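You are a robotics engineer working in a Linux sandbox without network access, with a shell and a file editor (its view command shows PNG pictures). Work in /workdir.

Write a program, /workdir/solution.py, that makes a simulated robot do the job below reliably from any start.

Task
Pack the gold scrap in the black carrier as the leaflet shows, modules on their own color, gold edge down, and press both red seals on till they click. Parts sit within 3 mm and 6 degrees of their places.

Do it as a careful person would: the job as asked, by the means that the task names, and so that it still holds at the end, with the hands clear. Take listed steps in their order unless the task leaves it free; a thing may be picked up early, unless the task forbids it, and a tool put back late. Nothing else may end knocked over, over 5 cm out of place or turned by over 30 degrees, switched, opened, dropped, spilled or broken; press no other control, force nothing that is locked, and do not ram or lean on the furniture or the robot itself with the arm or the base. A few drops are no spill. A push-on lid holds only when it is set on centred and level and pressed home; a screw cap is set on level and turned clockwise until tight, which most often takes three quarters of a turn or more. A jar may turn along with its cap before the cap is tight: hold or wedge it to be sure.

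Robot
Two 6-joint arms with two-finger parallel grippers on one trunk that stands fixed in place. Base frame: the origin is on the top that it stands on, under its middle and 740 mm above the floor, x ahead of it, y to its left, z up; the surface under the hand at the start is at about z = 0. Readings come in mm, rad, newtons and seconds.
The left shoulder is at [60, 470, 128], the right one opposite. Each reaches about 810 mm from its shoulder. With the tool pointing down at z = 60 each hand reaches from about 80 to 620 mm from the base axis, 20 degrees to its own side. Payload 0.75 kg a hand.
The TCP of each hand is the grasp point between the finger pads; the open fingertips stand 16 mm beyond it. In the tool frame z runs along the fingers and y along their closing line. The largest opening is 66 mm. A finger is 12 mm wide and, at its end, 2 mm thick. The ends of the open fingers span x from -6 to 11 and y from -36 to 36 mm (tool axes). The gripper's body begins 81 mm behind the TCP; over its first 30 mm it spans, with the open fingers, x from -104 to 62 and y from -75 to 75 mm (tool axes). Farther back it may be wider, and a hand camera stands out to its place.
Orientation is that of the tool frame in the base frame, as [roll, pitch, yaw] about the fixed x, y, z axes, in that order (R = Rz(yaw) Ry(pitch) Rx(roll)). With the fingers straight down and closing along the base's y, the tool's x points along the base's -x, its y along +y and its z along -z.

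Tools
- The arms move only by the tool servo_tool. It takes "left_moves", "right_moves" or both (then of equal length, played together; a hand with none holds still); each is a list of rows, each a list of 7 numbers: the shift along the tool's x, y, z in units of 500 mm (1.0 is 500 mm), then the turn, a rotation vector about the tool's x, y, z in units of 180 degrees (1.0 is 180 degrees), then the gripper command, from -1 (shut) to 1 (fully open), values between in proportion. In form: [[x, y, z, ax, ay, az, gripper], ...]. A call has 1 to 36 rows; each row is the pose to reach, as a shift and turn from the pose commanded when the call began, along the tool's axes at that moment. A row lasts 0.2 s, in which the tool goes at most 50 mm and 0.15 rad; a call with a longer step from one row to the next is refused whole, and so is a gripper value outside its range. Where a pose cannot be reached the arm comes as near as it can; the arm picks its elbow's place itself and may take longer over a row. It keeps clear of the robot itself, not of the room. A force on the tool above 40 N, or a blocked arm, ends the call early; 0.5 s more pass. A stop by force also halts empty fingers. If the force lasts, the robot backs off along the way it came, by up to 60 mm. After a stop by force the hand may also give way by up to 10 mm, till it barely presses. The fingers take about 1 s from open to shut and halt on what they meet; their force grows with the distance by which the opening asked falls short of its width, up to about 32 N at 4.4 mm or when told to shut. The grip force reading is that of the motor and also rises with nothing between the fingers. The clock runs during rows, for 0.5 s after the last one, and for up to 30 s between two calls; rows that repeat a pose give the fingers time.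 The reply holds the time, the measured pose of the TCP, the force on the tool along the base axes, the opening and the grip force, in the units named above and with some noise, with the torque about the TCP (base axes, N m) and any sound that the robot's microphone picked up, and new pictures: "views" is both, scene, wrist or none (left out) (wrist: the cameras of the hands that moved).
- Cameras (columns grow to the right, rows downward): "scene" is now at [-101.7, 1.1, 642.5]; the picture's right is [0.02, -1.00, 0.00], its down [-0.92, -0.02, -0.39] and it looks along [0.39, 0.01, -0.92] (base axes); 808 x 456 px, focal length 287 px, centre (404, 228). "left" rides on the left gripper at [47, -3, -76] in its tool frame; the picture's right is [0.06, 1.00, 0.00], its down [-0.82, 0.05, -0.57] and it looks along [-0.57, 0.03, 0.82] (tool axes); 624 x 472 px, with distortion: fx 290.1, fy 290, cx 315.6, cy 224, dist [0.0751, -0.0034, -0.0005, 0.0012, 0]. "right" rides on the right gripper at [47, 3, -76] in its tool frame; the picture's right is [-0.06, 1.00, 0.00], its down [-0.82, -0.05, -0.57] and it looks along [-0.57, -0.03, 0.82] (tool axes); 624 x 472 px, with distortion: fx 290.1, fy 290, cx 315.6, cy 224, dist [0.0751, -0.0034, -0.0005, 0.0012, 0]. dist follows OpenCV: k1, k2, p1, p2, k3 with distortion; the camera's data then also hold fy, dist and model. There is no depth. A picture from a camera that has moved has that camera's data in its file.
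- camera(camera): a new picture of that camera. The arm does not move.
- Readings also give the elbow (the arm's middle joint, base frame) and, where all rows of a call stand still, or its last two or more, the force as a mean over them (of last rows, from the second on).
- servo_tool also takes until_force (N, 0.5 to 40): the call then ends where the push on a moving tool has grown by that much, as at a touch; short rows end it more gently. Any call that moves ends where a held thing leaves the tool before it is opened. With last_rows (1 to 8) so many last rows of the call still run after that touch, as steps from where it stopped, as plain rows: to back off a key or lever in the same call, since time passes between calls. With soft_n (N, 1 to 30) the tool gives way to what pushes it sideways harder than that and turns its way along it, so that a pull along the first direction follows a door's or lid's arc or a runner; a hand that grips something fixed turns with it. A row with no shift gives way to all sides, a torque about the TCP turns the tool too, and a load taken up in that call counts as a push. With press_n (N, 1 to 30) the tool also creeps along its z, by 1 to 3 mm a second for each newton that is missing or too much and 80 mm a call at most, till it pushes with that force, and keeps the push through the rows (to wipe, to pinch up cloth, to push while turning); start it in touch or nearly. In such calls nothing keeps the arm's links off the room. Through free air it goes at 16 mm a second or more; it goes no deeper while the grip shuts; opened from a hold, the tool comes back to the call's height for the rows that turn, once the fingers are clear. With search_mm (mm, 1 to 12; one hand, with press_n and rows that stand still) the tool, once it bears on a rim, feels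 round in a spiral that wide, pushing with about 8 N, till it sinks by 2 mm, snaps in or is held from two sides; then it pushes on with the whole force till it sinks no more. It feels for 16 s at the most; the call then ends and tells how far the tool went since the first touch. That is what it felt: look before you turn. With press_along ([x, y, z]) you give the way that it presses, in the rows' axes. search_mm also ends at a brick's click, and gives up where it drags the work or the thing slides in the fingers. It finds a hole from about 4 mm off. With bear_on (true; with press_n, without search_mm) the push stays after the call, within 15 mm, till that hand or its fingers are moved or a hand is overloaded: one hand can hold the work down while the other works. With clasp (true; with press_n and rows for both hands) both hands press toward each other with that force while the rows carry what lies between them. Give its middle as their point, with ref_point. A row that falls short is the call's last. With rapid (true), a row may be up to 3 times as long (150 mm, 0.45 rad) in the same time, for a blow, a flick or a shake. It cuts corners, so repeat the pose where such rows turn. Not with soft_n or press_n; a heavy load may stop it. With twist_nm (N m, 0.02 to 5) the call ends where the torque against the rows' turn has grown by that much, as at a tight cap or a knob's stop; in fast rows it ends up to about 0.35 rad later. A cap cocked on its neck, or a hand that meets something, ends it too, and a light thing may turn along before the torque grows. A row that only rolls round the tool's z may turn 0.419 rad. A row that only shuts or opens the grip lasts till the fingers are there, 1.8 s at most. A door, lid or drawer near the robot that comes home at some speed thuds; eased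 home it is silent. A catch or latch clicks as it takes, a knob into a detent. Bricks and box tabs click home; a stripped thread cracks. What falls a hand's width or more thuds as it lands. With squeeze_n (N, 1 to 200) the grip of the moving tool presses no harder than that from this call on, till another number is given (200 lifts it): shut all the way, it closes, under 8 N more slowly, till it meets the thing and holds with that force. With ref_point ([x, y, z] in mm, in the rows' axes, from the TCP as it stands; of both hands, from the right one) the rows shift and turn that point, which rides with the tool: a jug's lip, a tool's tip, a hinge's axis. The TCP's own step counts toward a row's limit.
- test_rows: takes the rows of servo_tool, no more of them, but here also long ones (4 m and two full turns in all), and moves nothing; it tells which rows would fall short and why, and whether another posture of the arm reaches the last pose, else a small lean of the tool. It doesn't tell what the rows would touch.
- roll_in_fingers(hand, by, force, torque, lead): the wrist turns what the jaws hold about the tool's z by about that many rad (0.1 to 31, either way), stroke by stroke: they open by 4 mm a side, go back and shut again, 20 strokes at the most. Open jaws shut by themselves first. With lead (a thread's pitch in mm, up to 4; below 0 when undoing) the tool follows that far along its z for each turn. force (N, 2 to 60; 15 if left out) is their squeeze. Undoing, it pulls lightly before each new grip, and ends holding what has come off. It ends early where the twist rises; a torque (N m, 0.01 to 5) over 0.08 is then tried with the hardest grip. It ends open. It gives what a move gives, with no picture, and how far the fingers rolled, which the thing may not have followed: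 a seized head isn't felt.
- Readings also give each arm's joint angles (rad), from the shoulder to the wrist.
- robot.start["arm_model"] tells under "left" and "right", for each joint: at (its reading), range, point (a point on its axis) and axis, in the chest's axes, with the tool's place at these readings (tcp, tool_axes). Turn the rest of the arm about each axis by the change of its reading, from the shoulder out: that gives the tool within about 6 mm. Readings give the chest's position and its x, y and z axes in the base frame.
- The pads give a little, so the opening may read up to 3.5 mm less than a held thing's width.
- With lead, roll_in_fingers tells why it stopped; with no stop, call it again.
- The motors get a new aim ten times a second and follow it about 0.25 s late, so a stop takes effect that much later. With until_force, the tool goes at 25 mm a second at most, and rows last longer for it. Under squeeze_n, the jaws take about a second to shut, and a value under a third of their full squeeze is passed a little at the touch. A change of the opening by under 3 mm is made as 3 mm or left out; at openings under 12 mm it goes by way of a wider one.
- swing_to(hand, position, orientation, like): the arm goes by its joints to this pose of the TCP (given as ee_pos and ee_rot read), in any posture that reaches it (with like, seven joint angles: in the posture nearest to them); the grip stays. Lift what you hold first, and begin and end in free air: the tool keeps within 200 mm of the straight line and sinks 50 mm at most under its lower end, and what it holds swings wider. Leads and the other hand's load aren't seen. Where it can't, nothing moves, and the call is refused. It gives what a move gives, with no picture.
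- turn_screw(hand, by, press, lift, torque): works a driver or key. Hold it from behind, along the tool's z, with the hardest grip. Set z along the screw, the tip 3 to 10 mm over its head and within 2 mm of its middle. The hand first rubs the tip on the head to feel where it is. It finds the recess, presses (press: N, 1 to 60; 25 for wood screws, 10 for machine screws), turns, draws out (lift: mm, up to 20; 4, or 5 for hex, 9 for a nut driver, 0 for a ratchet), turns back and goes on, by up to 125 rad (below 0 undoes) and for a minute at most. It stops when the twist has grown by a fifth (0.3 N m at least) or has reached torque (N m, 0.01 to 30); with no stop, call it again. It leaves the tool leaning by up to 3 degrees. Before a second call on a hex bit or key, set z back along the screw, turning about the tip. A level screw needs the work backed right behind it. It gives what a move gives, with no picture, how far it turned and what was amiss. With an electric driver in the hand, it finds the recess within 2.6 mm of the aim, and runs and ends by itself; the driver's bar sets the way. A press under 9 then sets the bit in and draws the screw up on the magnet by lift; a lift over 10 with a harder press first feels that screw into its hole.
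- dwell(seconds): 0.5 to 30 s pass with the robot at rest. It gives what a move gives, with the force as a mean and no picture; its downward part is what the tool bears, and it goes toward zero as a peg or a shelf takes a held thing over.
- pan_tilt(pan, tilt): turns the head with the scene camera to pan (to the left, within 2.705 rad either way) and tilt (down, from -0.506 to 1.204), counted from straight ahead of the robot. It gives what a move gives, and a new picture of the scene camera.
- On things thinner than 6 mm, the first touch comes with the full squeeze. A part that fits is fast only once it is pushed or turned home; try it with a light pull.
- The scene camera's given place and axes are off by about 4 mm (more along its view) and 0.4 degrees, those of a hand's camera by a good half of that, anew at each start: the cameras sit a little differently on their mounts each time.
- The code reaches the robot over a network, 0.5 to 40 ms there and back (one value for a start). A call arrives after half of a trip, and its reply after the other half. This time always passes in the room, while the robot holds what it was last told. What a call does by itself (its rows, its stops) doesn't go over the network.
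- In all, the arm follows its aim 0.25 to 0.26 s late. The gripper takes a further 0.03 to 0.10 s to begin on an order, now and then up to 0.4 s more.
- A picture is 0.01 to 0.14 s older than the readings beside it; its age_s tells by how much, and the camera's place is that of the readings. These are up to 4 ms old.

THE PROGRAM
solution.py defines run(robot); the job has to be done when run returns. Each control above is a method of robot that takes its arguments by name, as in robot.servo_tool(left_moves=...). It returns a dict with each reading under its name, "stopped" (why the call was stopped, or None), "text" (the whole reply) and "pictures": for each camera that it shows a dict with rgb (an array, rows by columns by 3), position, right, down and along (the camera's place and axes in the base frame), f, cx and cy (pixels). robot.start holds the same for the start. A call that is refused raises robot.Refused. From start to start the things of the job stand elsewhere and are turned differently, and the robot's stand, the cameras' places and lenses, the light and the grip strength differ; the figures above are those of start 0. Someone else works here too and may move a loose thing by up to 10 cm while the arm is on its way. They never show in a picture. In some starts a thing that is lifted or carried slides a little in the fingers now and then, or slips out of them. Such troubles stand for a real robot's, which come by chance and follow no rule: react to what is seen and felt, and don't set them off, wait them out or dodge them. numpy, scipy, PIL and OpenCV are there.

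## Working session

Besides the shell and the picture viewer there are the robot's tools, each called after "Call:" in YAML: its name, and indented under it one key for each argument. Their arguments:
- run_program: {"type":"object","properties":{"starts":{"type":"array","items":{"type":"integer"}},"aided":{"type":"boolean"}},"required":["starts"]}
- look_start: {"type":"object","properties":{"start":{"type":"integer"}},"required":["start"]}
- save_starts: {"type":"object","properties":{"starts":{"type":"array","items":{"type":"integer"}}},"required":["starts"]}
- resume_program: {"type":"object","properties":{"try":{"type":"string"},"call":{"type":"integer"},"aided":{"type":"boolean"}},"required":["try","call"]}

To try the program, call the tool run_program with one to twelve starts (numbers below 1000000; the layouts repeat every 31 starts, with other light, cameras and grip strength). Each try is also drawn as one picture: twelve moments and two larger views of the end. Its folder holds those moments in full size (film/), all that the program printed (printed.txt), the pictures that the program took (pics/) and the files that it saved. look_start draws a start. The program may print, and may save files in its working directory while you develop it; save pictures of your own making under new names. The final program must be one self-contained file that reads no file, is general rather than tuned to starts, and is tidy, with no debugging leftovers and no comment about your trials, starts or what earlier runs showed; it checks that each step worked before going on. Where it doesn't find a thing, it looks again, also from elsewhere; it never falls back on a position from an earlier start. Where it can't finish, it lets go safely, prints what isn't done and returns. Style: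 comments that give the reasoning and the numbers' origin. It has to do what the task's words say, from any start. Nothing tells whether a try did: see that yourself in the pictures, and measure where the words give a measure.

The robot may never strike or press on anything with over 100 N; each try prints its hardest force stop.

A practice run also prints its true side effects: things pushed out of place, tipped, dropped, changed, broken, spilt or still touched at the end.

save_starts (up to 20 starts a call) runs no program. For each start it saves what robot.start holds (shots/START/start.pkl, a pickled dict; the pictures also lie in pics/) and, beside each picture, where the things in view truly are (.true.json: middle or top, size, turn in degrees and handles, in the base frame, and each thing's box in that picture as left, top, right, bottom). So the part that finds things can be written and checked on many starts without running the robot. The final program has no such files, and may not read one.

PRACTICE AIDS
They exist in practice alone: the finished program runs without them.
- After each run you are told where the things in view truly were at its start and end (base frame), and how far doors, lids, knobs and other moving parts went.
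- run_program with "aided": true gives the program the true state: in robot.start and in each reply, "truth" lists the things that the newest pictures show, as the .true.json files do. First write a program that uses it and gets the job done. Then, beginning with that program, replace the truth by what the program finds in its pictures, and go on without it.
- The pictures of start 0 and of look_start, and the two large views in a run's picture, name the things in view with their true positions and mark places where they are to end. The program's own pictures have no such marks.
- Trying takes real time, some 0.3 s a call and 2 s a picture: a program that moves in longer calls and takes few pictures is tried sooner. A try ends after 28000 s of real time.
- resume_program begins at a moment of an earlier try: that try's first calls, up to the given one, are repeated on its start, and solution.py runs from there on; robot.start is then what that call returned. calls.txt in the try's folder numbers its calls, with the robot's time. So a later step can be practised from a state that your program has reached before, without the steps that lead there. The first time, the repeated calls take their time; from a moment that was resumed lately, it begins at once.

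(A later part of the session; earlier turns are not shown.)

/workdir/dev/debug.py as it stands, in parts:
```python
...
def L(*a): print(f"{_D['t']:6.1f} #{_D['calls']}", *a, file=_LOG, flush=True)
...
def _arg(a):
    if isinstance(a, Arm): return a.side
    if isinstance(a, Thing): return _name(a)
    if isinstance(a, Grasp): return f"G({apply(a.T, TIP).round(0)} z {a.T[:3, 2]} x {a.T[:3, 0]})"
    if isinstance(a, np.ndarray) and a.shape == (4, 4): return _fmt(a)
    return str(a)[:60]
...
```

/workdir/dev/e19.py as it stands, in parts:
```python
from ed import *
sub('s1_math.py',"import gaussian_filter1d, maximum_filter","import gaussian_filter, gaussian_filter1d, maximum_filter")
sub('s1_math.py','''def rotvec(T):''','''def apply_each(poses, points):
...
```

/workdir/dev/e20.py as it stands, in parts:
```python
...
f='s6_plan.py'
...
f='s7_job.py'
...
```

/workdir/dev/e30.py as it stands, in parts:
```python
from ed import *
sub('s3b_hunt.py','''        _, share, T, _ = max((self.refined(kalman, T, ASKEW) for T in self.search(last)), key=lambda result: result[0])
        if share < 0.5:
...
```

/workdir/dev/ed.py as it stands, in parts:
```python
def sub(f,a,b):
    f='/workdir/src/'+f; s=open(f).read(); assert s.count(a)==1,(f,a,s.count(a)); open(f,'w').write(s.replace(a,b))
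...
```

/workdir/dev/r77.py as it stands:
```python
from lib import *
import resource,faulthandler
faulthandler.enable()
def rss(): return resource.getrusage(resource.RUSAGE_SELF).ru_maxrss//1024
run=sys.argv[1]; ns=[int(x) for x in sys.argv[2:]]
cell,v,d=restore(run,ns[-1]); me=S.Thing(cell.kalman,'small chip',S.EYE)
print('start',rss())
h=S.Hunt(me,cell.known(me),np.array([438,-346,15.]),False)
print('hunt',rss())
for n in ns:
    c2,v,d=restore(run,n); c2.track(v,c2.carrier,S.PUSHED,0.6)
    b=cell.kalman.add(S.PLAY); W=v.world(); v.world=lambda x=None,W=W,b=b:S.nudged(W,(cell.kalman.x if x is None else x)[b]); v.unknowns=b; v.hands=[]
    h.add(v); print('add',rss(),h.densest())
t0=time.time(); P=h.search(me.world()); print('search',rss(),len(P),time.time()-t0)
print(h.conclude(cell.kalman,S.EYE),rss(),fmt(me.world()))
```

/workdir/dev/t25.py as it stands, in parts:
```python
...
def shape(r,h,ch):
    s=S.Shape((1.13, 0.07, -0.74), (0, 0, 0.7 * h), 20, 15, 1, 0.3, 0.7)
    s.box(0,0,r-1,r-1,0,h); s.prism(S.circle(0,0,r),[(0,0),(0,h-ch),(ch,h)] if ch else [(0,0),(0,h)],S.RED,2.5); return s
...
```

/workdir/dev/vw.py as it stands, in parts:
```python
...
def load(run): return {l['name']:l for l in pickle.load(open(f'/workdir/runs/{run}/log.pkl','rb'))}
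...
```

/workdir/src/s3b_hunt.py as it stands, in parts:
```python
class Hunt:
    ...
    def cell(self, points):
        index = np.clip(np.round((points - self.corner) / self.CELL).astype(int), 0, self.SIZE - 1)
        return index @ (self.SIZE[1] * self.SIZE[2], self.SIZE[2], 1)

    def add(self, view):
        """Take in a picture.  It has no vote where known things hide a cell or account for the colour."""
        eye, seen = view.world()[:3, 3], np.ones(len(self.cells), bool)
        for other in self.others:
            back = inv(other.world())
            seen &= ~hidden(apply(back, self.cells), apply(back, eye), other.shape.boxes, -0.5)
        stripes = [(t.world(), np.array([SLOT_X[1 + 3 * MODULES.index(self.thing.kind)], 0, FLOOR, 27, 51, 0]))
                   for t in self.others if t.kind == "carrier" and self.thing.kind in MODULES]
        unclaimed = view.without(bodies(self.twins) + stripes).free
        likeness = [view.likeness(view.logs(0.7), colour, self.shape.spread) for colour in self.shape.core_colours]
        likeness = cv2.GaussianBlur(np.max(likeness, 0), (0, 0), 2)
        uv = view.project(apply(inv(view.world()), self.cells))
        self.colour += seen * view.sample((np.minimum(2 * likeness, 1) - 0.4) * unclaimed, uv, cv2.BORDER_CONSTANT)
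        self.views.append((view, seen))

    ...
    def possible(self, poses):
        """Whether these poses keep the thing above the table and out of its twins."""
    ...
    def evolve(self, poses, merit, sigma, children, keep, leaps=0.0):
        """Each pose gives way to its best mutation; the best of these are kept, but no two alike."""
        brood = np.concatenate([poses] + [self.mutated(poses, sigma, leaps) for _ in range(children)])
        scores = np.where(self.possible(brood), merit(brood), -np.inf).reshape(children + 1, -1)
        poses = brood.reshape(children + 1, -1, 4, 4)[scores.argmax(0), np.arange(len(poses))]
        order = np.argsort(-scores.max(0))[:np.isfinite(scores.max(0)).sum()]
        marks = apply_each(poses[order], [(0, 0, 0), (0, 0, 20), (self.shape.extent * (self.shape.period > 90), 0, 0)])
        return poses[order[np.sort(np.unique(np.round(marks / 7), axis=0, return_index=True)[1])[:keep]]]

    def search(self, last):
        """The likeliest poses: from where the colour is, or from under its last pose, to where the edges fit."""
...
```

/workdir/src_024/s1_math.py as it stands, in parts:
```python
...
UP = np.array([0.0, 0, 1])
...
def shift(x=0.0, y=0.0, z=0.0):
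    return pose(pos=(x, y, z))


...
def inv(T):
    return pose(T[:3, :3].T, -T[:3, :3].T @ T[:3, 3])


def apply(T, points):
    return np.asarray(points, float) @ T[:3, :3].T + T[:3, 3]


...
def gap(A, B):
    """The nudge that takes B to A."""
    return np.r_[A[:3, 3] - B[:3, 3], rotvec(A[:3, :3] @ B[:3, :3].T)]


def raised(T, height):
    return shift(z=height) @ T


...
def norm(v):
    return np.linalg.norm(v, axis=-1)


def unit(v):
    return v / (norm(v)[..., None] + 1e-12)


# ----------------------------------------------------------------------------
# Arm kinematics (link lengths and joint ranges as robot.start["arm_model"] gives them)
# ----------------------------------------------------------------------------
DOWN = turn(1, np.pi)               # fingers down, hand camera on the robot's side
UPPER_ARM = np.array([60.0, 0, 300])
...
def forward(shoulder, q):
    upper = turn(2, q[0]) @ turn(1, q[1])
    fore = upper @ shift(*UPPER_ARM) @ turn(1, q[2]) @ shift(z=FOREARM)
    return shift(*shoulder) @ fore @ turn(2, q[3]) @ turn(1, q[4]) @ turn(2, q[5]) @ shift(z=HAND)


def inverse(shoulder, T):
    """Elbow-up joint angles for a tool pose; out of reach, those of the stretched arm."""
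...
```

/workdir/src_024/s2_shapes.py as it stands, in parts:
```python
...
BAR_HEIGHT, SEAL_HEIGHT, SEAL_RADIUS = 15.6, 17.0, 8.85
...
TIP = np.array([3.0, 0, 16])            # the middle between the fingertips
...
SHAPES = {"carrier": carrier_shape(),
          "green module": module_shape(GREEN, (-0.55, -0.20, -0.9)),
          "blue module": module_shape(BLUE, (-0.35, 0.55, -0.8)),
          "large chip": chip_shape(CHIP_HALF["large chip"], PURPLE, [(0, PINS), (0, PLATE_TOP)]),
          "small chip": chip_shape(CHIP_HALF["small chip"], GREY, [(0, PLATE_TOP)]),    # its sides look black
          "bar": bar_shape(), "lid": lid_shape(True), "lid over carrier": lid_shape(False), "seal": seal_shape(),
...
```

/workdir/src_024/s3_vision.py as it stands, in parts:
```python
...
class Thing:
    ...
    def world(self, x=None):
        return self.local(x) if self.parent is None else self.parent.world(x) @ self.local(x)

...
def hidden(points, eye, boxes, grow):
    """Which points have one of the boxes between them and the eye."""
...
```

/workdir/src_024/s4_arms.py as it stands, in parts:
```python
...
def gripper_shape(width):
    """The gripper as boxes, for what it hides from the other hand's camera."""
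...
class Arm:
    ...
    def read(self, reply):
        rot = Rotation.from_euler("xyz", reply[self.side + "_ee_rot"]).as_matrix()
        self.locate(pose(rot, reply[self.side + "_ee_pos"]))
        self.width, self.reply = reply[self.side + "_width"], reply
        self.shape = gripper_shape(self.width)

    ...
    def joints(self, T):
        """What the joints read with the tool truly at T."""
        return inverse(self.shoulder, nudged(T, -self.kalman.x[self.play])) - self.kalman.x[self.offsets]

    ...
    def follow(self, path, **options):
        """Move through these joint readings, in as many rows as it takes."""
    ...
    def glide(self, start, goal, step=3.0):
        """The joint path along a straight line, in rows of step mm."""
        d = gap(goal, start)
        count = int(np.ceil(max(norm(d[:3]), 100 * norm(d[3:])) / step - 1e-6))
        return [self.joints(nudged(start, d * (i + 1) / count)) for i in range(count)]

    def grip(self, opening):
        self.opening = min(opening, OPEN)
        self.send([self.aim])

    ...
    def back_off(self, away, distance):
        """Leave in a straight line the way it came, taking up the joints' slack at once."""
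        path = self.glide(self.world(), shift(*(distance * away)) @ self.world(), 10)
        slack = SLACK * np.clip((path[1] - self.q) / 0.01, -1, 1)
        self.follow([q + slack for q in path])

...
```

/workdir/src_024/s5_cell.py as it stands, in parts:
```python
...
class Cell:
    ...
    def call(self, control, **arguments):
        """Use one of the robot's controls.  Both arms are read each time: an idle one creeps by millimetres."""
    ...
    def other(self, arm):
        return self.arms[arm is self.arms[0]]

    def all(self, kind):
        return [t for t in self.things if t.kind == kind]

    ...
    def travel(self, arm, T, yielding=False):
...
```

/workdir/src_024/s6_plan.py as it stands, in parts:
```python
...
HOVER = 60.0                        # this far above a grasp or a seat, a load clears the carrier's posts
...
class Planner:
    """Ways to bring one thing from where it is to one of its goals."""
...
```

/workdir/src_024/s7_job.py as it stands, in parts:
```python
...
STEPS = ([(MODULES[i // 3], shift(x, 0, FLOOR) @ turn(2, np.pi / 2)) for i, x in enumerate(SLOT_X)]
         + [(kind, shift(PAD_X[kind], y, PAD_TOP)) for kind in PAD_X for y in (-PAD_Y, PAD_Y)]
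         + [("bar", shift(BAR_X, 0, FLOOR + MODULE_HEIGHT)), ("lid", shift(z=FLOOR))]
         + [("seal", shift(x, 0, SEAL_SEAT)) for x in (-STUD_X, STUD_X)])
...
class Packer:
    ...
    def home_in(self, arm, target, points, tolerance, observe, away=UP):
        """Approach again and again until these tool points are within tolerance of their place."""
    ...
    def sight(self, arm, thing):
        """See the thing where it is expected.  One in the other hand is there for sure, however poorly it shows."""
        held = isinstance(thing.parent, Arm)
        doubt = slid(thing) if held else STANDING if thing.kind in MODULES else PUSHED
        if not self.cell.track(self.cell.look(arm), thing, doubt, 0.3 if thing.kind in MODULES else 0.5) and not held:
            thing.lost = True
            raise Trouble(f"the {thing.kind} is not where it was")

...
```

```bash
cd /workdir; grep -l Traceback runs/02*/log.txt runs/019*/log.txt 2>/dev/null; grep -n "PACK seal" runs/024_start68/log.txt | head; awk '/PACK seal/{f=1} f' runs/024_start68/log.txt | grep -E "pressed|TROUBLE|!!|PACK|press_home|misfit|release|insert|seal" | cut -c1-200 | head -120
```

```text
766: 989.4 #550 PACK seal1 [-152.     0.    13.2] yaw 0.0 tilt 0.0
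817:1062.5 #591 PACK seal1 [-152.     0.    13.2] yaw 0.0 tilt 0.0
836:1089.0 #605 PACK seal1 [-152.     0.    13.2] yaw 0.0 tilt 0.0
855:1115.3 #619 PACK seal1 [-152.     0.    13.2] yaw 0.0 tilt 0.0
874:1141.6 #633 PACK seal1 [-152.     0.    13.2] yaw 0.0 tilt 0.0
893:1168.2 #647 PACK seal1 [-152.     0.    13.2] yaw 0.0 tilt 0.0
912:1194.7 #661 PACK seal1 [-152.     0.    13.2] yaw 0.0 tilt 0.0
929:1218.3 #674 PACK seal0 [152.    0.   13.2] yaw 0.0 tilt 0.0
 989.4 #550 PACK seal1 [-152.     0.    13.2] yaw 0.0 tilt 0.0
 989.4 #550 take left seal1 G([-0.  0.  8.] z [ 0.17  0.   -0.98] x [-0.98  0.   -0.17]) [-0. -0.  1.]
1000.5 #555    ok   seal1 35/41e2.8s1.5 35/41e2.8s0.9 [390.2 166.9  -0.1] yaw -0.3 tilt 0.0  ERR [-2.8  2.9 -0.8] true yaw 89.0 tilt 0
1010.9 #562    ok   seal1 17/20e2.6s1.5 24/27e2.7s1.3 [392.2 167.5  54.9] yaw 0.3 tilt 1.6 nudge [-0.85 -0.01  1.73 -0.01  1.61  0.  ] ERR [-1.5  3.5 -1.8] true yaw 90.0 tilt 0
1010.9 #562 insert left [-152.     0.    13.2] yaw 0.0 tilt 0.0
1014.9 #564    ok   seal1 17/20e2.6s0.6 22/27e2.7s0.9 [ 30.5 219.6  71.3] yaw -13.3 tilt 0.6 nudge [-0.67  0.01  1.6   0.01  2.03 -0.  ] ERR [-2.5  0.7 -0.4] true yaw 76.0 tilt 1
1017.7 #566    ok   seal1 17/20e2.6s0.3 23/27e2.7s0.8 [ 30.2 218.3  36.5] yaw -13.5 tilt 0.6 nudge [-0.62  0.02  1.54  0.01  2.17 -0.  ] ERR [-1.8  0.3 -1.2] true yaw 76.0 tilt 2
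1020.8 #568    ok   seal1 16/20e2.6s0.3 23/27e2.7s0.8 [ 30.4 219.5  28.2] yaw -13.7 tilt 0.7 nudge [-0.57  0.03  1.46  0.02  2.32 -0.  ] ERR [-2.5  0.5 -0.5] true yaw 76.0 tilt 1
1022.7 #570    ok   seal1 18/20e2.8s0.1 24/27e2.9s0.8 [ 31.1 218.4  15.5] yaw -13.5 tilt 0.1 nudge [-0.56  0.03  1.43  0.03  2.44 -0.  ] ERR [-1.8  0.4 -1.2] true yaw 76.0 tilt 2
1022.7 #570   misfit [ 0.6 -0.3  2. ] z [2. 2. 2. 2.] F [-0.4, -0.3, 1.8] w 17.2 aim-q [-0.6  0.3  0.7]
1026.0 #571   pressed [ 0.43 -1.17 -6.91] [1.2, 3.3, 13.6] 16.8
1028.9 #572   pressed [-0.32 -0.1  -2.11] [1.3, 5.6, 21.5] 16.8
1031.8 #573   pressed [ 0.   -0.22  0.  ] [1.2, 6.5, 26.3] 16.8
1031.8 #573 release left
1038.1 #579 verify seal1 [-152.     0.    13.2] yaw 0.0 tilt 0.0 [<<run_path>.View object at 0x7f69eda93890>]
1038.1 #579    ok   seal1 33/42e2.5s0.9 [ 30.  218.   15.4] yaw -13.5 tilt 1.1  ERR [-3.1  1.   0.7] true yaw 60.0 tilt 0
1038.1 #579   misfit [-0.6 -0.1  1.9] z [1.9 1.9 1.9 1.9] 
1038.1 #579 press_home seal1
1040.5 #581    ok   seal1 31/44e2.1s0.6 33/44e2.3s0.6 [ 30.5 217.9  13.9] yaw -13.5 tilt 0.3  ERR [-2.5  1.  -0.8] true yaw 60.0 tilt 0
1050.5 #585   pressed [-0.98 -0.9  -6.43] [0.2, 4.6, 17.0] 0.0
1053.4 #586   pressed [-0.  -0.2 -0. ] [-0.5, 5.7, 21.0] 0.0
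1056.3 #587   pressed [ 0.29 -0.41 -0.  ] [-0.3, 9.0, 29.2] 0.0
1059.3 #588   pressed [-0.   -0.32  0.  ] [0.2, 10.6, 33.2] 0.0
1062.5 #591 TROUBLE the seal has not clicked
1062.5 #591 PACK seal1 [-152.     0.    13.2] yaw 0.0 tilt 0.0
1062.5 #591   misfit [-0.1 -0.1  0.4] z [0.4 0.4 0.4 0.4] 
1062.5 #591 verify seal1 [-152.     0.    13.2] yaw 0.0 tilt 0.0 []
1064.2 #593    ok   seal1 32/41e2.5s0.5 [ 30.9 218.   14.6] yaw -13.3 tilt 1.0  ERR [-2.2  0.9 -0.1] true yaw 68.0 tilt 0
1064.2 #593   misfit [0.3 0.3 1.1] z [1.1 1.1 1.1 1.1] 
1064.2 #593 press_home seal1
1067.1 #595    ok   seal1 34/43e2.5s0.8 34/43e2.5s0.8 [ 30.7 217.5  14.1] yaw -13.4 tilt 0.2  ERR [-2.3  0.5 -0.6] true yaw 68.0 tilt 0
1077.1 #599   pressed [-1.38 -1.43 -8.3 ] [0.9, 3.9, 18.5] 0.0
1080.0 #600   pressed [ 0.09 -0.3  -0.01] [-0.3, 6.0, 23.1] 0.0
1082.9 #601   pressed [-0.1  -0.42 -0.1 ] [0.6, 5.8, 28.0] 0.0
1085.8 #602   pressed [-0.01 -0.3  -0.01] [-0.4, 9.4, 32.8] 0.0
1089.0 #605 TROUBLE the seal has not clicked
1089.0 #605 PACK seal1 [-152.     0.    13.2] yaw 0.0 tilt 0.0
1089.0 #605   misfit [ 0.  -0.1  0.6] z [0.6 0.6 0.6 0.6] 
1089.0 #605 verify seal1 [-152.     0.    13.2] yaw 0.0 tilt 0.0 []
1090.8 #607    ok   seal1 30/38e2.5s0.5 [ 30.9 217.5  14.7] yaw -13.4 tilt 0.7  ERR [-2.3  1.5 -0. ] true yaw 76.0 tilt 0
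1090.8 #607   misfit [0.2 0.1 1.2] z [1.2 1.2 1.2 1.2] 
1090.8 #607 press_home seal1
1093.4 #609    ok   seal1 34/43e2.5s0.8 34/43e2.5s0.6 [ 30.7 217.   14. ] yaw -13.4 tilt 0.1  ERR [-2.3  1.  -0.7] true yaw 76.0 tilt 0
1103.4 #613   pressed [-1.57 -0.74 -7.71] [0.8, 4.9, 18.0] 0.0
1106.3 #614   pressed [ 0.1  -0.22  0.01] [-1.0, 5.1, 18.0] 0.0
1109.2 #615   pressed [-0.11 -0.7  -0.11] [-1.0, 8.7, 28.0] 0.0
1112.1 #616   pressed [-0.11 -0.3  -0.11] [0.0, 7.8, 31.3] 0.0
1115.3 #619 TROUBLE the seal has not clicked
1115.3 #619 PACK seal1 [-152.     0.    13.2] yaw 0.0 tilt 0.0
1115.3 #619   misfit [ 0.1 -0.2  0.4] z [0.4 0.4 0.4 0.4] 
1115.3 #619 verify seal1 [-152.     0.    13.2] yaw 0.0 tilt 0.0 []
1117.1 #621    ok   seal1 33/42e2.5s0.5 [ 30.8 217.2  14.7] yaw -13.2 tilt 1.1  ERR [-2.3  2.1 -0. ] true yaw 83.0 tilt 0
1117.1 #621   misfit [0.1 0.3 1.1] z [1.1 1.1 1.1 1.1] 
1117.1 #621 press_home seal1
1119.7 #623    ok   seal1 33/42e2.5s0.9 33/42e2.5s0.7 [ 30.7 216.6  14.1] yaw -13.3 tilt 0.2  ERR [-2.3  1.6 -0.6] true yaw 83.0 tilt 0
1129.7 #627   pressed [-1.88 -1.69 -7.9 ] [-2.0, 3.5, 14.8] 0.0
1132.6 #628   pressed [ 0.09 -0.3  -0.11] [-0.8, 6.6, 23.6] 0.0
1135.5 #629   pressed [-0.1  -0.43 -0.19] [-1.4, 8.5, 31.0] 0.0
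1138.4 #630   pressed [-0.   -0.32  0.  ] [-1.2, 10.1, 31.2] 0.0
1141.6 #633 TROUBLE the seal has not clicked
1141.6 #633 PACK seal1 [-152.     0.    13.2] yaw 0.0 tilt 0.0
1141.6 #633   misfit [ 0.  -0.3  0.5] z [0.5 0.5 0.5 0.5] 
1141.6 #633 verify seal1 [-152.     0.    13.2] yaw 0.0 tilt 0.0 []
1143.4 #635    ok   seal1 33/42e2.5s0.6 [ 30.5 216.3  14.8] yaw -13.1 tilt 0.5  ERR [-2.5  2.2  0.1] true yaw 86.0 tilt 0
1143.4 #635   misfit [-0.1 -0.2  1.3] z [1.3 1.3 1.3 1.3] 
1143.4 #635 press_home seal1
1146.2 #637    ok   seal1 34/43e2.5s1.2 34/43e2.5s0.6 [ 30.5 215.9  13.9] yaw -13.3 tilt 0.1  ERR [-2.5  1.9 -0.8] true yaw 86.0 tilt 0
1156.2 #641   pressed [-1.78 -0.48 -7.9 ] [1.4, 4.6, 15.0] 0.0
1159.1 #642   pressed [ 0.09 -0.41 -0.01] [0.3, 6.7, 24.0] 0.0
1162.0 #643   pressed [ 0.   -0.53  0.31] [-0.3, 8.7, 30.0] 0.0
1165.0 #644   pressed [-0.01 -0.41 -0.  ] [0.2, 7.9, 28.5] 0.0
1168.2 #647 TROUBLE the seal has not clicked
1168.2 #647 PACK seal1 [-152.     0.    13.2] yaw 0.0 tilt 0.0
1168.2 #647   misfit [-0.1 -0.5  0.4] z [0.4 0.4 0.4 0.4] 
1168.2 #647 verify seal1 [-152.     0.    13.2] yaw 0.0 tilt 0.0 []
1169.9 #649    ok   seal1 24/41e1.3s1.7 [ 30.9 216.3  12.1] yaw -13.2 tilt 9.0  ERR [-0.8  3.  -2.7] true yaw 96.0 tilt 0
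1169.9 #649   misfit [ 0.3  0.3 -1.5] z [-1.5 -1.5 -1.5 -1.5] 
1169.9 #649 press_home seal1
1172.7 #651    ok   seal1 33/42e2.5s1.1 33/42e2.5s0.7 [ 30.6 215.6  14.1] yaw -13.2 tilt 0.3  ERR [-2.4  2.6 -0.6] true yaw 96.0 tilt 0
1182.7 #655   pressed [-1.88 -1.29 -6.92] [0.2, 4.1, 15.9] 0.0
1185.7 #656   pressed [ 0.1  -0.34 -0.09] [0.0, 5.7, 22.9] 0.0
1188.6 #657   pressed [ 0.09 -0.21 -0.01] [0.2, 8.4, 29.6] 0.0
1191.5 #658   pressed [ 0.09 -0.31 -0.2 ] [0.6, 9.9, 32.5] 0.0
1194.7 #661 TROUBLE the seal has not clicked
1194.7 #661 PACK seal1 [-152.     0.    13.2] yaw 0.0 tilt 0.0
1194.7 #661   misfit [ 0.  -0.4  0.5] z [0.5 0.5 0.5 0.5] 
1194.7 #661 verify seal1 [-152.     0.    13.2] yaw 0.0 tilt 0.0 []
1196.5 #663    ok   seal1 33/42e2.5s0.6 [ 30.6 215.7  15. ] yaw -13.0 tilt 0.9  ERR [-2.5  3.6  0.3] true yaw 102.0 tilt 0
1196.5 #663   misfit [-0.   0.1  1.5] z [1.5 1.5 1.5 1.5] 
1196.5 #663 press_home seal1
1199.3 #665    ok   seal1 34/43e2.5s1.5 33/42e2.5s0.8 [ 30.6 214.9  14.1] yaw -13.1 tilt 0.2  ERR [-2.4  2.9 -0.6] true yaw 102.0 tilt 0
1209.2 #669   pressed [-1.58 -1.32 -8.2 ] [-0.5, 3.4, 16.5] 0.0
1212.2 #670   pressed [ 0.19 -0.32 -0.  ] [0.9, 5.7, 22.0] 0.0
1215.1 #671    !! servo_tool None ['heard: snap']
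1215.1 #671   pressed [ 0.19 -0.23 -0.2 ] [1.2, 9.5, 30.8] 0.0
1218.3 #674 PACK seal0 [152.    0.   13.2] yaw 0.0 tilt 0.0
1218.3 #674 take right seal0 G([0. 0. 9.] z [ 0.32  0.13 -0.94] x [-0.87 -0.36 -0.34]) [-0.  0.  1.]
1231.8 #677    ok   seal0 31/40e2.6s2.7 32/41e2.6s1.3 [ 549.6 -110.8   -0.1] yaw 6.8 tilt 0.0  ERR [-1.4  3.2 -0.8] true yaw -55.0 tilt 0
1242.8 #684    ok   seal0 24/26e2.8s3.0 15/28e1.2s1.4 [ 552.5 -112.9   47.1] yaw 6.9 tilt 1.0 nudge [-1.21  0.03  4.35  0.01 -1.2  -0.  ] ERR [ 1.4  3.2 -3.6] true yaw -55.0 tilt 1
1246.8 #686    ok   seal0 25/26e2.9s1.0 25/26e2.9s0.3 [141.9   0.3  61.3] yaw 67.2 tilt 0.9 nudge [-1.4   0.01  4.69  0.01 -2.08 -0.  ] ERR [-1.2  2.2 -0.4] true yaw 5.0 tilt 2
1253.4 #689 release right
1258.4 #694    ok   seal0 31/39e2.6s0.3 31/39e2.6s0.2 [141.1   0.2  -0. ] yaw 67.8 tilt 0.0  ERR [-1.9  2.2 -0.7] true yaw 5.0 tilt 0
1258.4 #694 take left seal0 G([-0.  0.  8.] z [ 0.17  0.   -0.98] x [-0.98  0.   -0.17]) [ 0. -0.  1.]
1276.5 #700    ok   seal0 36/44e2.5s0.7 37/44e2.5s0.5 [140.9  -0.3  -0. ] yaw 68.7 tilt 0.0  ERR [-2.1  1.7 -0.7] true yaw 5.0 tilt 0
1286.7 #707    ok   seal0 21/21e3.1s1.1 21/21e3.1s0.7 [138.8   0.1  54.4] yaw 69.6 tilt 2.2 nudge [-0.55 -0.02 -0.2  -0.03 -2.04  0.  ] ERR [-2.3  1.8 -0.3] true yaw 5.0 tilt 0
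1286.7 #707 insert left [152.    0.   13.2] yaw 180.0 tilt 0.0
1313.9 #711    ok   seal0 21/21e2.9s0.6 21/21e2.9s0.2 [323.8 144.7  71.7] yaw 166.7 tilt 0.4 nudge [-0.49 -0.04 -0.45 -0.01 -2.26  0.  ] ERR [-3.1  2.7  0. ] true yaw 103.0 tilt 2
1316.8 #713    ok   seal0 21/21e2.8s1.0 21/21e2.8s0.3 [329.2 144.9  36.5] yaw 167.1 tilt 0.4 nudge [-0.36 -0.06 -0.78 -0.   -2.17  0.  ] ERR [-2.9  3.  -0.2] true yaw 103.0 tilt 3
1319.8 #715    ok   seal0 18/21e2.6s0.5 18/21e2.6s0.2 [327.9 144.8  27.9] yaw 166.9 tilt 0.5 nudge [-0.32 -0.07 -0.93  0.   -2.39 -0.  ] ERR [-2.   2.8  0.2] true yaw 103.0 tilt 2
1322.9 #717    ok   seal0 19/21e2.7s0.3 19/21e2.7s0.3 [327.4 145.2  28.1] yaw 166.8 tilt 0.2 nudge [-0.3  -0.08 -1.   -0.   -2.42  0.  ] ERR [-1.6  2.2  0.4] true yaw 103.0 tilt 3
1324.8 #719    ok   seal0 14/20e2.5s2.0 14/20e2.5s0.3 [327.  145.5  15.4] yaw 166.9 tilt 0.5 nudge [-0.76 -0.09 -1.05  0.03 -3.04 -0.  ] ERR [-2.   2.5 -0.3] true yaw 102.0 tilt 1
1324.8 #719   misfit [ 0.4 -0.4  2.2] z [2.2 2.2 2.2 2.2] F [0.6, 0.6, 0.6] w 16.8 aim-q [-0.6  0.5  0.7]
1328.0 #720    !! servo_tool None ['heard: snap']
1328.0 #720   pressed [-0.34  1.58 -1.68] [-1.9, 3.4, 12.4] 16.4
1328.0 #720 release left
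1332.5 #725 verify seal0 [152.    0.   13.2] yaw 180.0 tilt 0.0 [<<run_path>.View object at 0x7f69ed933a70>]
1332.5 #725    ok   seal0 37/43e2.6s1.1 [326.6 145.9  14.6] yaw 167.0 tilt 0.9  ERR [-2.3  2.9  0.9] true yaw 100.0 tilt 0
1332.5 #725   misfit [-1.4  0.4  1.4] z [1.4 1.4 1.4 1.4] 
```

```bash
cd /workdir; for d in runs/024_start* runs/023_* runs/021_*; do echo "$d: $(awk '/PACK seal/{f=1} f' $d/log.txt | grep -E 'pressed|snap|press_home|PACK seal' | sed -E 's/.*pressed.*/p/; s/.*snap.*/SNAP/; s/.*press_home.*/H/; s/.*PACK.*/|/' | tr '\n' ' ')"; done
```

```text
runs/024_start49: | SNAP p | SNAP p 
runs/024_start63: | p SNAP p | SNAP p 
runs/024_start65: | SNAP p | SNAP p 
runs/024_start67: | SNAP p | SNAP p 
runs/024_start68: | p p p H p p p p | H p p p p | H p p p p | H p p p p | H p p p p | H p p p p | H p p SNAP p | SNAP p 
runs/024_start70: | SNAP p | p p SNAP p 
runs/024_start71: | SNAP p | SNAP p 
runs/024_start73: | p SNAP p | | p p p H SNAP p 
runs/024_start74: | SNAP p | p SNAP p 
runs/024_start75: | SNAP p | SNAP p 
runs/024_start77: 
runs/024_start78: | SNAP p | SNAP p 
runs/023_start35: | SNAP p | SNAP p 
runs/023_start41: | SNAP p | | p SNAP p 
runs/023_start49: 
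runs/023_start51: | | p p p H SNAP p | | SNAP p 
runs/023_start52: | SNAP p | | SNAP p 
runs/023_start56: | | SNAP p | | | SNAP p 
runs/021_start24: | SNAP p | p p SNAP p 
runs/021_start28: | p SNAP p | SNAP p 
runs/021_start29: | p SNAP p | SNAP p 
runs/021_start30: | SNAP p | SNAP p 
```

```bash
cd /workdir; cat > dev/seals.py <<'E'
import glob,re,numpy as np,sys
for d in sorted(glob.glob('/workdir/runs/0*')):
    if int(d.split('/')[-1][:3])<int(sys.argv[1]): continue
    try: L=open(d+'/log.txt').read().split('\n')
    except: continue
    out=[];arm=None;pos=None;snap=False;cur=None
    for l in L:
        m=re.search(r'insert (left|right)',l)
        if m: arm=m[1]; cur=None
        m=re.search(r'approach ([lr]) ',l)
        if m: a=m[1]
        m=re.search(r'ok +seal\d.*?\[ *(-?[\d.]+) +(-?[\d.]+) +(-?[\d.]+) *\]',l)
        if m: pos=np.array([float(m[1]),float(m[2])])
        if 'press_home' in l: cur=None; arm='H'
        if 'heard: snap' in l: snap=True
        m=re.search(r'pressed \[ *(\S+) +(\S+) +(\S+?) *\] \[(\S+), (\S+), (\S+)\]',l)
        if m:
            if cur is None:
                r=np.linalg.norm(pos-[60,470 if a=='l' else -470]); cur=[f"{'H' if arm=='H' else ''}{a}{r:.0f}"]; out.append(cur)
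            cur.append(f"{float(m[6]):.0f}({float(m[3]):.0f}){'!' if snap else ''}"); snap=False
    if out: print(d.split('/')[-1],' | '.join(' '.join(c) for c in out)[:170])
E
python3 dev/seals.py 13
```

```text
018_start0 l472 27(-13)! | r347 30(-13)!
018_start1 l416 29(-8)! | l282 29(-10)!
018_start13 l412 28(-6)! | r298 30(-9)!
018_start21 l309 6(-12) | Hl309 2(-7)! | r369 28(-12)!
018_start25 r519 28(-7)! | l547 28(-11)!
018_start4 l322 3(-8)! | r375 28(-8)!
018_start7 r386 29(-9)! | l336 27(-11)!
018_start8 l334 -1(-9)!
019_start10 l382 16(-5)! | r405 16(-2) 20(-1) 27(-5)!
019_start11 l452 14(-4)! | r323 16(-4)!
019_start12 r326 15(-1) 17(-7) 29(-1) | Hr325 17(-8) 22(-0) 32(-0)! | Hr326 15(-8) 22(-0) 31(-1)! | Hr326 14(-9) 21(-0) 35(-0)! | Hr326 18(-9) 21(-0) 32(-1)! | Hr327 22(-10)! | Hr327
019_start3 l427 13(-4)! | r353 13(-3)!
019_start5 r446 15(-5)!
019_start6 r661 12(-1) 19(-2)!
020_start14 l341 16(-4)! | r426 13(-3) 20(-3) 27(-5)!
020_start15 r308 15(-4)! | l453 13(-1) 20(-2)!
020_start16 l470 14(-4) 20(-1)! | r286 14(-4)!
020_start17 l459 15(-3)! | r358 17(-4)!
020_start18 l438 14(-5) 21(-0) 29(-6)! | r333 16(-6)!
020_start19 l296 17(-2)! | r437 15(-4)!
020_start20 l340 11(-4)! | r480 14(-2)!
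020_start22 l362 15(-5)! | r374 16(-2)!
020_start23 l440 17(-5)! | r326 17(-3)!
020_start26 l320 14(-4)! | r377 12(-6) 21(-1)!
021_start24 l302 14(-5)! | r449 13(-2) 20(-2) 28(-6)!
021_start28 l425 13(-3) 20(-2)! | r377 16(-2)!
021_start29 l367 14(-0) 21(-2)! | r412 12(-5)!
021_start30 l391 13(-4)! | r336 18(-4)!
022_start31 r349 16(-4)!
022_start33 l446 12(-4) 20(-6)! | r349 17(-3)!
022_start45 l302 11(-4)! | Hr386 15(-9)!
022_start48 l431 15(-5)! | r302 13(-7)!
023_start35 l323 9(-2)! | r375 15(-2)!
023_start41 l383 15(-2)! | r402 16(-5) 20(-2)!
023_start51 l334 14(-5) 19(-2) 26(-0) | Hl333 17(-8)! | r480 14(-8)!
023_start52 l309 13(-6)! | r371 13(-7)!
023_start56 r510 15(-1)! | r398 14(-5)!
024_start49 l442 14(-3)! | r333 18(-3)!
024_start63 l424 12(-2) 22(-1)! | l285 15(-3)!
024_start65 l431 13(-3)! | r353 18(-5)!
024_start67 l292 14(-5)! | r480 11(-5)!
024_start68 l253 14(-7) 22(-2) 26(0) | Hl254 17(-6) 21(-0) 29(-0) 33(0) | Hl254 18(-8) 23(-0) 28(-0) 33(-0) | Hl255 18(-8) 18(0) 28(-0) 31(-0) | Hl255 15(-8) 24(-0) 31(-0) 31(0) | Hl
024_start70 l335 15(-1)! | r368 14(-3) 20(-2) 27(-5)!
024_start71 l447 12(-3)! | r353 14(-5)!
024_start73 l454 15(-4) 21(-1)! | r326 14(-0) 16(-10) 3(-0) | Hr325 18(-9)!
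024_start74 r320 14(-4)! | l414 12(-0) 21(-2)!
024_start75 l409 16(-3)! | r302 8(-4)!
024_start78 l471 15(-4)! | r285 10(-7)!
```

```bash
cd /workdir/dev && cat ed.py && cat ../build.sh && cat > e31.py <<'E'
from ed import *
sub('s1_math.py','''def unit(v):
    return v / (norm(v)[..., None] + 1e-12)
''','''def unit(v):
    return v / (norm(v)[..., None] + 1e-12)


def in_parts(function, items, size):
    """function(items), worked out part by part to save memory."""
    return np.concatenate([function(items[i:i + size]) for i in range(0, len(items), size)])
''')
sub('s3b_hunt.py','''            seen &= ~hidden(apply(back, self.cells), apply(back, eye), other.shape.boxes, -0.5)
''','''            seen &= ~in_parts(lambda cells: hidden(cells, apply(back, eye), other.shape.boxes, -0.5),
                              apply(back, self.cells), 2000)
''')
sub('s3b_hunt.py','''        scores = np.where(self.possible(brood), merit(brood), -np.inf).reshape(children + 1, -1)
''','''        scores = in_parts(lambda P: np.where(self.possible(P), merit(P), -np.inf), brood, 500).reshape(children + 1, -1)
''')
E
python3 e31.py && OMP_NUM_THREADS=1 python3 r77.py 024_start77 10 11 12
```

```text
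def sub(f,a,b):
    f='/workdir/src/'+f; s=open(f).read(); assert s.count(a)==1,(f,a,s.count(a)); open(f,'w').write(s.replace(a,b))
def between(f,a,b,new):
    f='/workdir/src/'+f; s=open(f).read(); i=s.index(a); j=s.index(b,i) if b else len(s); open(f,'w').write(s[:i]+new+s[j:])
#!/bin/sh
cd /workdir; cat src/s[0-9]*.py > solution.py
[ "$1" = final ] || cat dev/debug.py $1 >> solution.py
python3 -m py_compile solution.py && wc -l solution.py
start 90
hunt 96
add 136 [ 438. -486.   20.]
add 160 [ 434. -482.   28.]
add 177 [ 434. -482.   28.]
search 201 4 5.578575849533081
True 201 [ 434.5 -344.3   16.7] yaw -0.0 tilt 0.1
```

```bash
cd /workdir; awk '/PACK seal/{f=1} f' runs/019_start12/log.txt | grep -E "pressed|TROUBLE|!!|PACK|press_home|release|insert|take" | cut -c1-170 | head -50; python3 - <<'E'
import glob,re,numpy as np
rows=[]
for d in sorted(glob.glob('/workdir/runs/02*')+glob.glob('/workdir/runs/019*')):
    for l in open(d+'/log.txt'):
        m=re.search(r'approach ([lr]) ',l)
        if m: a=m[1]
        m=re.search(r'ok +seal\d.*?\[ *(-?[\d.]+) +(-?[\d.]+) +(-?[\d.]+) *\]',l)
        if m: pos=np.array([float(m[1]),float(m[2])])
        m=re.search(r'pressed \[ *(\S+) +(\S+) +(\S+?) *\] \[(\S+), (\S+), (\S+)\]',l)
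        if m:
            v=pos-[60,470 if a=='l' else -470]; r=np.linalg.norm(v); f=np.array([float(m[i]) for i in (4,5,6)])
            if f[2]>8: rows.append((r,f[:2]@v/r/f[2]))
rows=np.array(rows)
for a in range(240,560,50):
    k=(rows[:,0]>=a)&(rows[:,0]<a+50)
    if k.any(): print(a,k.sum(),rows[k,1].mean().round(2),rows[k,1].std().round(2))
E
```

```text
2020.9 #1012 PACK seal0 [-152.     0.    13.2] yaw 0.0 tilt 0.0
2020.9 #1012 take right seal0 G([0. 0. 9.] z [ 0.13  0.32 -0.94] x [0.36 0.87 0.34]) [-0.  0.  1.]
2042.0 #1023 insert right [-152.     0.    13.2] yaw -67.5 tilt 0.0
2070.0 #1040   pressed [-1.53 -0.36 -1.12] [-5.8, -6.1, 14.9] 16.6
2072.9 #1041   pressed [ 0.97  2.37 -7.24] [-4.9, -5.3, 17.3] 16.4
2075.8 #1042   pressed [ 0.39  0.81 -1.25] [-7.9, -10.7, 29.0] 16.0
2075.8 #1042 release right
2081.0 #1048 press_home seal0
2108.2 #1059   pressed [-0.06 -0.25 -8.35] [-2.3, -4.4, 17.0] 0.0
2111.1 #1060   pressed [ 0.1  -0.   -0.19] [-4.8, -6.5, 21.5] 0.0
2114.0 #1061    !! servo_tool None ['heard: snap']
2114.0 #1061   pressed [ 0.09 -0.   -0.46] [-5.9, -12.1, 31.6] 0.0
2116.4 #1063    !! servo_tool None ['heard: pop']
2117.2 #1064 TROUBLE the seal has not clicked
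2117.2 #1064 PACK seal0 [-152.     0.    13.2] yaw 0.0 tilt 0.0
2117.2 #1064 press_home seal0
2128.5 #1070   pressed [ 0.41  0.29 -7.57] [-1.4, -5.0, 14.6] 0.0
2131.4 #1071   pressed [ 0.11 -0.11 -0.38] [-3.4, -7.6, 22.0] 0.0
2134.4 #1072    !! servo_tool None ['heard: snap']
2134.4 #1072   pressed [ 0.1  -0.1  -0.67] [-5.6, -11.3, 31.4] 0.0
2136.8 #1074    !! servo_tool None ['heard: pop']
2137.5 #1075 TROUBLE the seal has not clicked
2137.5 #1075 PACK seal0 [-152.     0.    13.2] yaw 0.0 tilt 0.0
2137.5 #1075 press_home seal0
2151.6 #1082   pressed [-0.07 -0.31 -8.69] [-2.3, -4.9, 14.5] 0.0
2154.6 #1083   pressed [ 0.1  -0.   -0.29] [-3.4, -6.6, 20.7] 0.0
2157.5 #1084    !! servo_tool None ['heard: snap']
2157.5 #1084   pressed [ 0.21  0.19 -0.47] [-7.3, -14.0, 35.0] 0.0
2159.9 #1086    !! servo_tool None ['heard: pop']
2160.6 #1087 TROUBLE the seal has not clicked
2160.6 #1087 PACK seal0 [-152.     0.    13.2] yaw 0.0 tilt 0.0
2160.6 #1087 press_home seal0
2172.0 #1093   pressed [ 0.33 -0.2  -8.86] [-1.5, -4.7, 17.7] 0.0
2174.9 #1094   pressed [ 0.    0.   -0.28] [-3.1, -6.3, 21.1] 0.0
2177.9 #1095    !! servo_tool None ['heard: snap']
2177.9 #1095   pressed [ 0.01 -0.2  -0.79] [-5.3, -10.6, 31.7] 0.0
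2180.3 #1097    !! servo_tool None ['heard: pop']
2181.0 #1098 TROUBLE the seal has not clicked
2181.0 #1098 PACK seal0 [-152.     0.    13.2] yaw 0.0 tilt 0.0
2181.0 #1098 press_home seal0
2195.1 #1105    !! servo_tool None ['heard: snap']
2195.1 #1105   pressed [  0.34  -0.88 -10.45] [-3.4, -7.8, 22.4] 0.0
2197.6 #1107    !! servo_tool None ['heard: pop']
2198.3 #1108 TROUBLE the seal has not clicked
2198.3 #1108 PACK seal0 [-152.     0.    13.2] yaw 0.0 tilt 0.0
2198.3 #1108 press_home seal0
2209.7 #1114   pressed [ 0.03 -0.48 -8.97] [-2.4, -5.1, 15.4] 0.0
2212.6 #1115   pressed [ 0.11 -0.1  -0.38] [-4.5, -8.6, 21.4] 0.0
2215.5 #1116    !! servo_tool None ['heard: snap']
2215.5 #1116   pressed [ 0.11 -0.1  -0.28] [-7.0, -14.3, 34.4] 0.0
240 33 -0.27 0.05
290 47 -0.34 0.08
340 23 -0.36 0.15
390 27 -0.39 0.11
440 21 -0.36 0.1
490 1 -0.24 0.0
```

```bash
cd /workdir && cat > dev/resume.py <<'E'

# ---- resume from a saved look ----
class _U(pickle.Unpickler):
    def persistent_load(s, p):
        if p == 'robot': return None
        k, n = p.split(' ', 1)
        return globals()[n] if k == 'class' else SHAPES.get(n)
def _resumed(robot, folder, look):
    d = _U(open(f'/workdir/runs/{folder}/st{look:03d}.pkl', 'rb')).load(); cell = d['cell']
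    cell.robot = robot; _D['cell'] = cell; _D['n'] = look; _D['calls'] = d['call']
    for a in cell.arms: a.call = cell.call; a.reply = robot.start; a.shape = gripper_shape(a.width)
    p = Packer.__new__(Packer); p.cell, p.kalman, p.watchers, p.setbacks = cell, cell.kalman, [], 0
    p.steps = list(STEPS)[sum(t.packed for t in cell.things):]
    return p
E
grep -n "#579" runs/024_start68/log.txt | cut -c1-80; grep -n -B3 "#579   look" runs/024_start68/log.txt | cut -c1-100; sed -n '575,582p' runs/024_start68/calls.txt
cat > dev/exp.py <<'E'
def _run(robot):
    p = _resumed(robot, '024_start68', LOOK); cell = p.cell
    seal = next(t for t in cell.all('seal') if t.parent is cell.carrier)
    _, arm, grasp = min(Planner(cell, seal).holds, key=lambda hold: hold[0])
    L('grasp', _arg(grasp))
    above = lambda: raised(seal.world() @ grasp.T, SEAL_HEIGHT)
    cell.travel(arm, raised(above(), 45)); p.sight(arm, seal); arm.grip(0)
    p.home_in(arm, above, TIP[None], 1.5, lambda: None)
    def state(tag):
        r = cell.call('dwell', seconds=1.0)
        L(tag, 'F', r['left_force'], 'M', r['left_moment'], 'tip', apply(inv(seal.world()) @ arm.world(), TIP), 'aim-q', (inverse(arm.shoulder, arm.aim) - arm.q) * 1e3, cell.clicked)
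    state('above')
    T = raised(above(), -7); arm.follow(arm.glide(above(), T)); state('touch')
    q = arm.joints(T); L('q', q)
    J = np.array([gap(forward(arm.shoulder, q + d) @ shift(*TIP), forward(arm.shoulder, q) @ shift(*TIP))[:3] for d in np.eye(6) * 1e-5]) * 1e5
    L('J', J)
    for k in (1, 2, 3, 4, 5, 6, 7, 8):
        if cell.clicked: break
        arm.follow([q - k * 0.5e-4 * J[:, 2] * [0, 1, 1, 0, 0, 0]] * 3); state(f'k{k}')
    arm.follow([arm.q]); arm.back_off(UP, HOVER)
E

```

```text
800:1038.1 #579   look 186 left
801:1038.1 #579    ok   carrier0 42/42e2.1s0.4 [178.5 182.7   0.1] yaw -13.5 til
802:1038.1 #579 verify seal1 [-152.     0.    13.2] yaw 0.0 tilt 0.0 [<<run_path
803:1038.1 #579    ok   seal1 33/42e2.5s0.9 [ 30.  218.   15.4] yaw -13.5 tilt 1
804:1038.1 #579   misfit [-0.6 -0.1  1.9] z [1.9 1.9 1.9 1.9] 
805:1038.1 #579 press_home seal1
797-1031.8 #573 release left
798-1034.3 #575   grip l 32 -> 31.6 F 0.0
799-1037.3 #577   grip l 66 -> 65.5 F 0.1
800:1038.1 #579   look 186 left
575 1034.3 s servo_tool
576 1036.0 s servo_tool
577 1037.3 s servo_tool
578 1038.1 s swing_to
579 1038.1 s camera
580 1040.5 s servo_tool
581 1040.5 s camera
582 1042.3 s servo_tool
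```

```bash
cd /workdir && sed -i 's/LOOK/186/; s/0.5e-4/0.25e-4/; s/for k in (1, 2, 3, 4, 5, 6, 7, 8)/for k in range(1, 16)/' dev/exp.py && ./build.sh "dev/resume.py dev/exp.py"
```

```text
2333 solution.py
```

Call:
resume_program:
  try: "024_start68"
  call: 579
  aided: true

```text
start 68: the program ran to its end; ended at 1069 s after 22 calls; force stops 0; side effects: none; picture: runs/025_start68/film.png
truly, at the start (base frame, mm): shipping carrier middle [183.0, 189.0, 26.0], turned -15.0 degrees; memory module middle [235.0, -81.0, 23.0], turned -90.0 degrees; memory module middle [235.0, -159.0, 23.0], turned -90.0 degrees; memory module middle [235.0, -107.0, 23.0], turned -90.0 degrees; memory module middle [235.0, -185.0, 23.0], turned -90.0 degrees; memory module middle [235.0, -55.0, 23.0], turned -90.0 degrees; memory module middle [235.0, -133.0, 23.0], turned -90.0 degrees; large ceramic chip middle [380.0, -18.0, 20.0], turned -96.0 degrees; large ceramic chip middle [380.0, -165.0, 20.0], turned -90.0 degrees; small ceramic chip middle [371.0, -99.0, 20.0], turned -86.0 degrees; small ceramic chip middle [380.0, -230.0, 20.0], turned -90.0 degrees; keeper bar middle [404.0, 274.0, 8.0], turned -97.0 degrees; carrier lid middle [298.0, 570.0, 37.0], turned 97.0 degrees; press seal middle [393.0, 164.0, 9.0], turned 89.0 degrees; press seal middle [551.0, -114.0, 9.0], turned -55.0 degrees; dead circuit board middle [600.0, -390.0, 8.0], turned -85.0 degrees
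truly, at the end (base frame, mm): shipping carrier middle [181.0, 181.0, 26.0], turned -14.0 degrees; memory module middle [84.0, 205.0, 23.0], turned -14.0 degrees; memory module middle [123.0, 195.0, 23.0], turned -14.0 degrees; memory module middle [103.0, 200.0, 23.0], turned -14.0 degrees; memory module middle [181.0, 181.0, 23.0], turned -14.0 degrees; memory module middle [142.0, 191.0, 23.0], turned 166.0 degrees; memory module middle [162.0, 186.0, 23.0], turned -14.0 degrees; large ceramic chip middle [219.0, 133.0, 18.0], turned 166.0 degrees; large ceramic chip middle [236.0, 206.0, 18.0], turned -14.0 degrees; small ceramic chip middle [268.0, 120.0, 18.0], turned 166.0 degrees; small ceramic chip middle [285.0, 194.0, 18.0], turned -104.0 degrees; keeper bar middle [133.0, 192.0, 46.0], turned -14.0 degrees; carrier lid middle [181.0, 181.0, 45.0], turned 166.0 degrees; press seal middle [33.0, 218.0, 22.0], turned 60.0 degrees; press seal middle [551.0, -114.0, 9.0], turned -55.0 degrees
```

```bash
cd /workdir && cut -c1-220 runs/025_start68/log.txt
```

```text
   0.0 #579 grasp G([-0.  0.  8.] z [ 0.17  0.   -0.98] x [-0.98  0.   -0.17])
1039.8 #581   look 187 left
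1039.8 #581    ok   seal1 35/44e2.5s0.9 36/44e2.5s0.8 [ 30.3 217.9  14.8] yaw -13.7 tilt 0.8  ERR [-2.8  1.   0.1] true yaw 60.0 tilt 0
1041.6 #582   grip l 0 -> 0.0 F 15.2
1044.1 #583   approach l miss [ 0.13 -0.85 -0.34  0.6   1.85 -1.37] lead [-3. -0. -3.  5.  1. -7.] q2 2.36
1046.8 #584   approach l miss [ 0.48  0.95  0.29 -1.07  0.33  3.79] lead [ -6.  -3.  -1.   7.   3. -13.] q2 2.38
1048.3 #585 above F [0.3, 0.7, 1.0] M [0.05, 0.05, -0.04] tip [ 0.42  1.12 25.47] aim-q [ -6.96   1.42  -5.54   7.19   3.31 -11.44] False
1051.0 #587 touch F [0.7, -0.6, 2.8] M [0.03, 0.01, -0.03] tip [ 0.23 -0.   18.28] aim-q [-6.63  0.33 -4.57  6.08  4.34 -6.76] False
1051.0 #587 q [-1.83 -0.14  2.39  0.21  0.89 -1.73]
1051.0 #587 J [[ 255.27  -35.68    0.  ]
 [  24.49   91.05 -255.77]
 [ 103.84  386.08 -239.7 ]
 [ 153.45  -61.77   24.95]
 [  82.89  199.18   -0.46]
 [   0.72    2.91   -0.08]]
1053.6 #589 k1 F [-0.4, 0.4, 8.5] M [0.06, 0.08, -0.01] tip [-0.44  0.66 17.74] aim-q [-0.53  4.31  1.04  1.53  1.5  -3.44] False
1056.2 #591 k2 F [-1.9, 0.8, 13.2] M [0.05, 0.04, -0.02] tip [-1.21  0.86 17.2 ] aim-q [ 5.98  8.    6.85 -3.4   0.44  1.54] False
1058.9 #593 k3 F [-1.8, -1.0, 19.2] M [0.05, 0.15, -0.05] tip [-1.1   0.77 17.09] aim-q [ 5.51 14.54 12.24 -3.7   1.95  1.34] False
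1061.5 #595 k4 F [-2.2, -1.4, 22.3] M [0.01, 0.16, 0.04] tip [-1.    0.81 17.1 ] aim-q [ 5.1  20.41 18.82 -3.48  0.98  0.8 ] False
1064.1 #597 k5 F [-1.8, -2.0, 27.9] M [0.03, 0.18, 0.04] tip [-1.13  0.45 17.  ] aim-q [ 5.56 26.09 25.13 -3.76  2.27  1.49] False
1065.3 #598    !! servo_tool None ['heard: snap']
1066.8 #599 k6 F [-2.8, -1.0, 36.8] M [0.07, 0.24, -0.02] tip [-0.3   0.19 16.7 ] aim-q [ 5.54 31.86 29.91 -9.44  5.25  0.36] True
1069.3 #601 END real 30 cpu 1 [('left', array([ -3.,   2.,   3.,  30.,  20., -22.]), array([-0.66,  1.72,  0.9 , -0.  , -0.  ,  0.  ])), ('right', array([ 19.,  12.,  -7., -41., -15.,  17.]), array([ 1.95, -0.12, -0.82, 
```

```bash
cd /workdir && python3 - <<'E'
s=open('dev/exp.py').read()
s=s.replace("    above = lambda: raised(seal.world() @ grasp.T, SEAL_HEIGHT)\n","""    low = min((TIP + (x, 0, 0) for x in (-4.8, 4.8)), key=lambda c: apply(grasp.T, c)[2])
    G = shift(*((0, 0, SEAL_HEIGHT + 7) - apply(grasp.T, low))) @ grasp.T
    above = lambda: seal.world() @ G
""")
open('dev/exp.py','w').write(s)
E
./build.sh "dev/resume.py dev/exp.py"
```

```text
2335 solution.py
```

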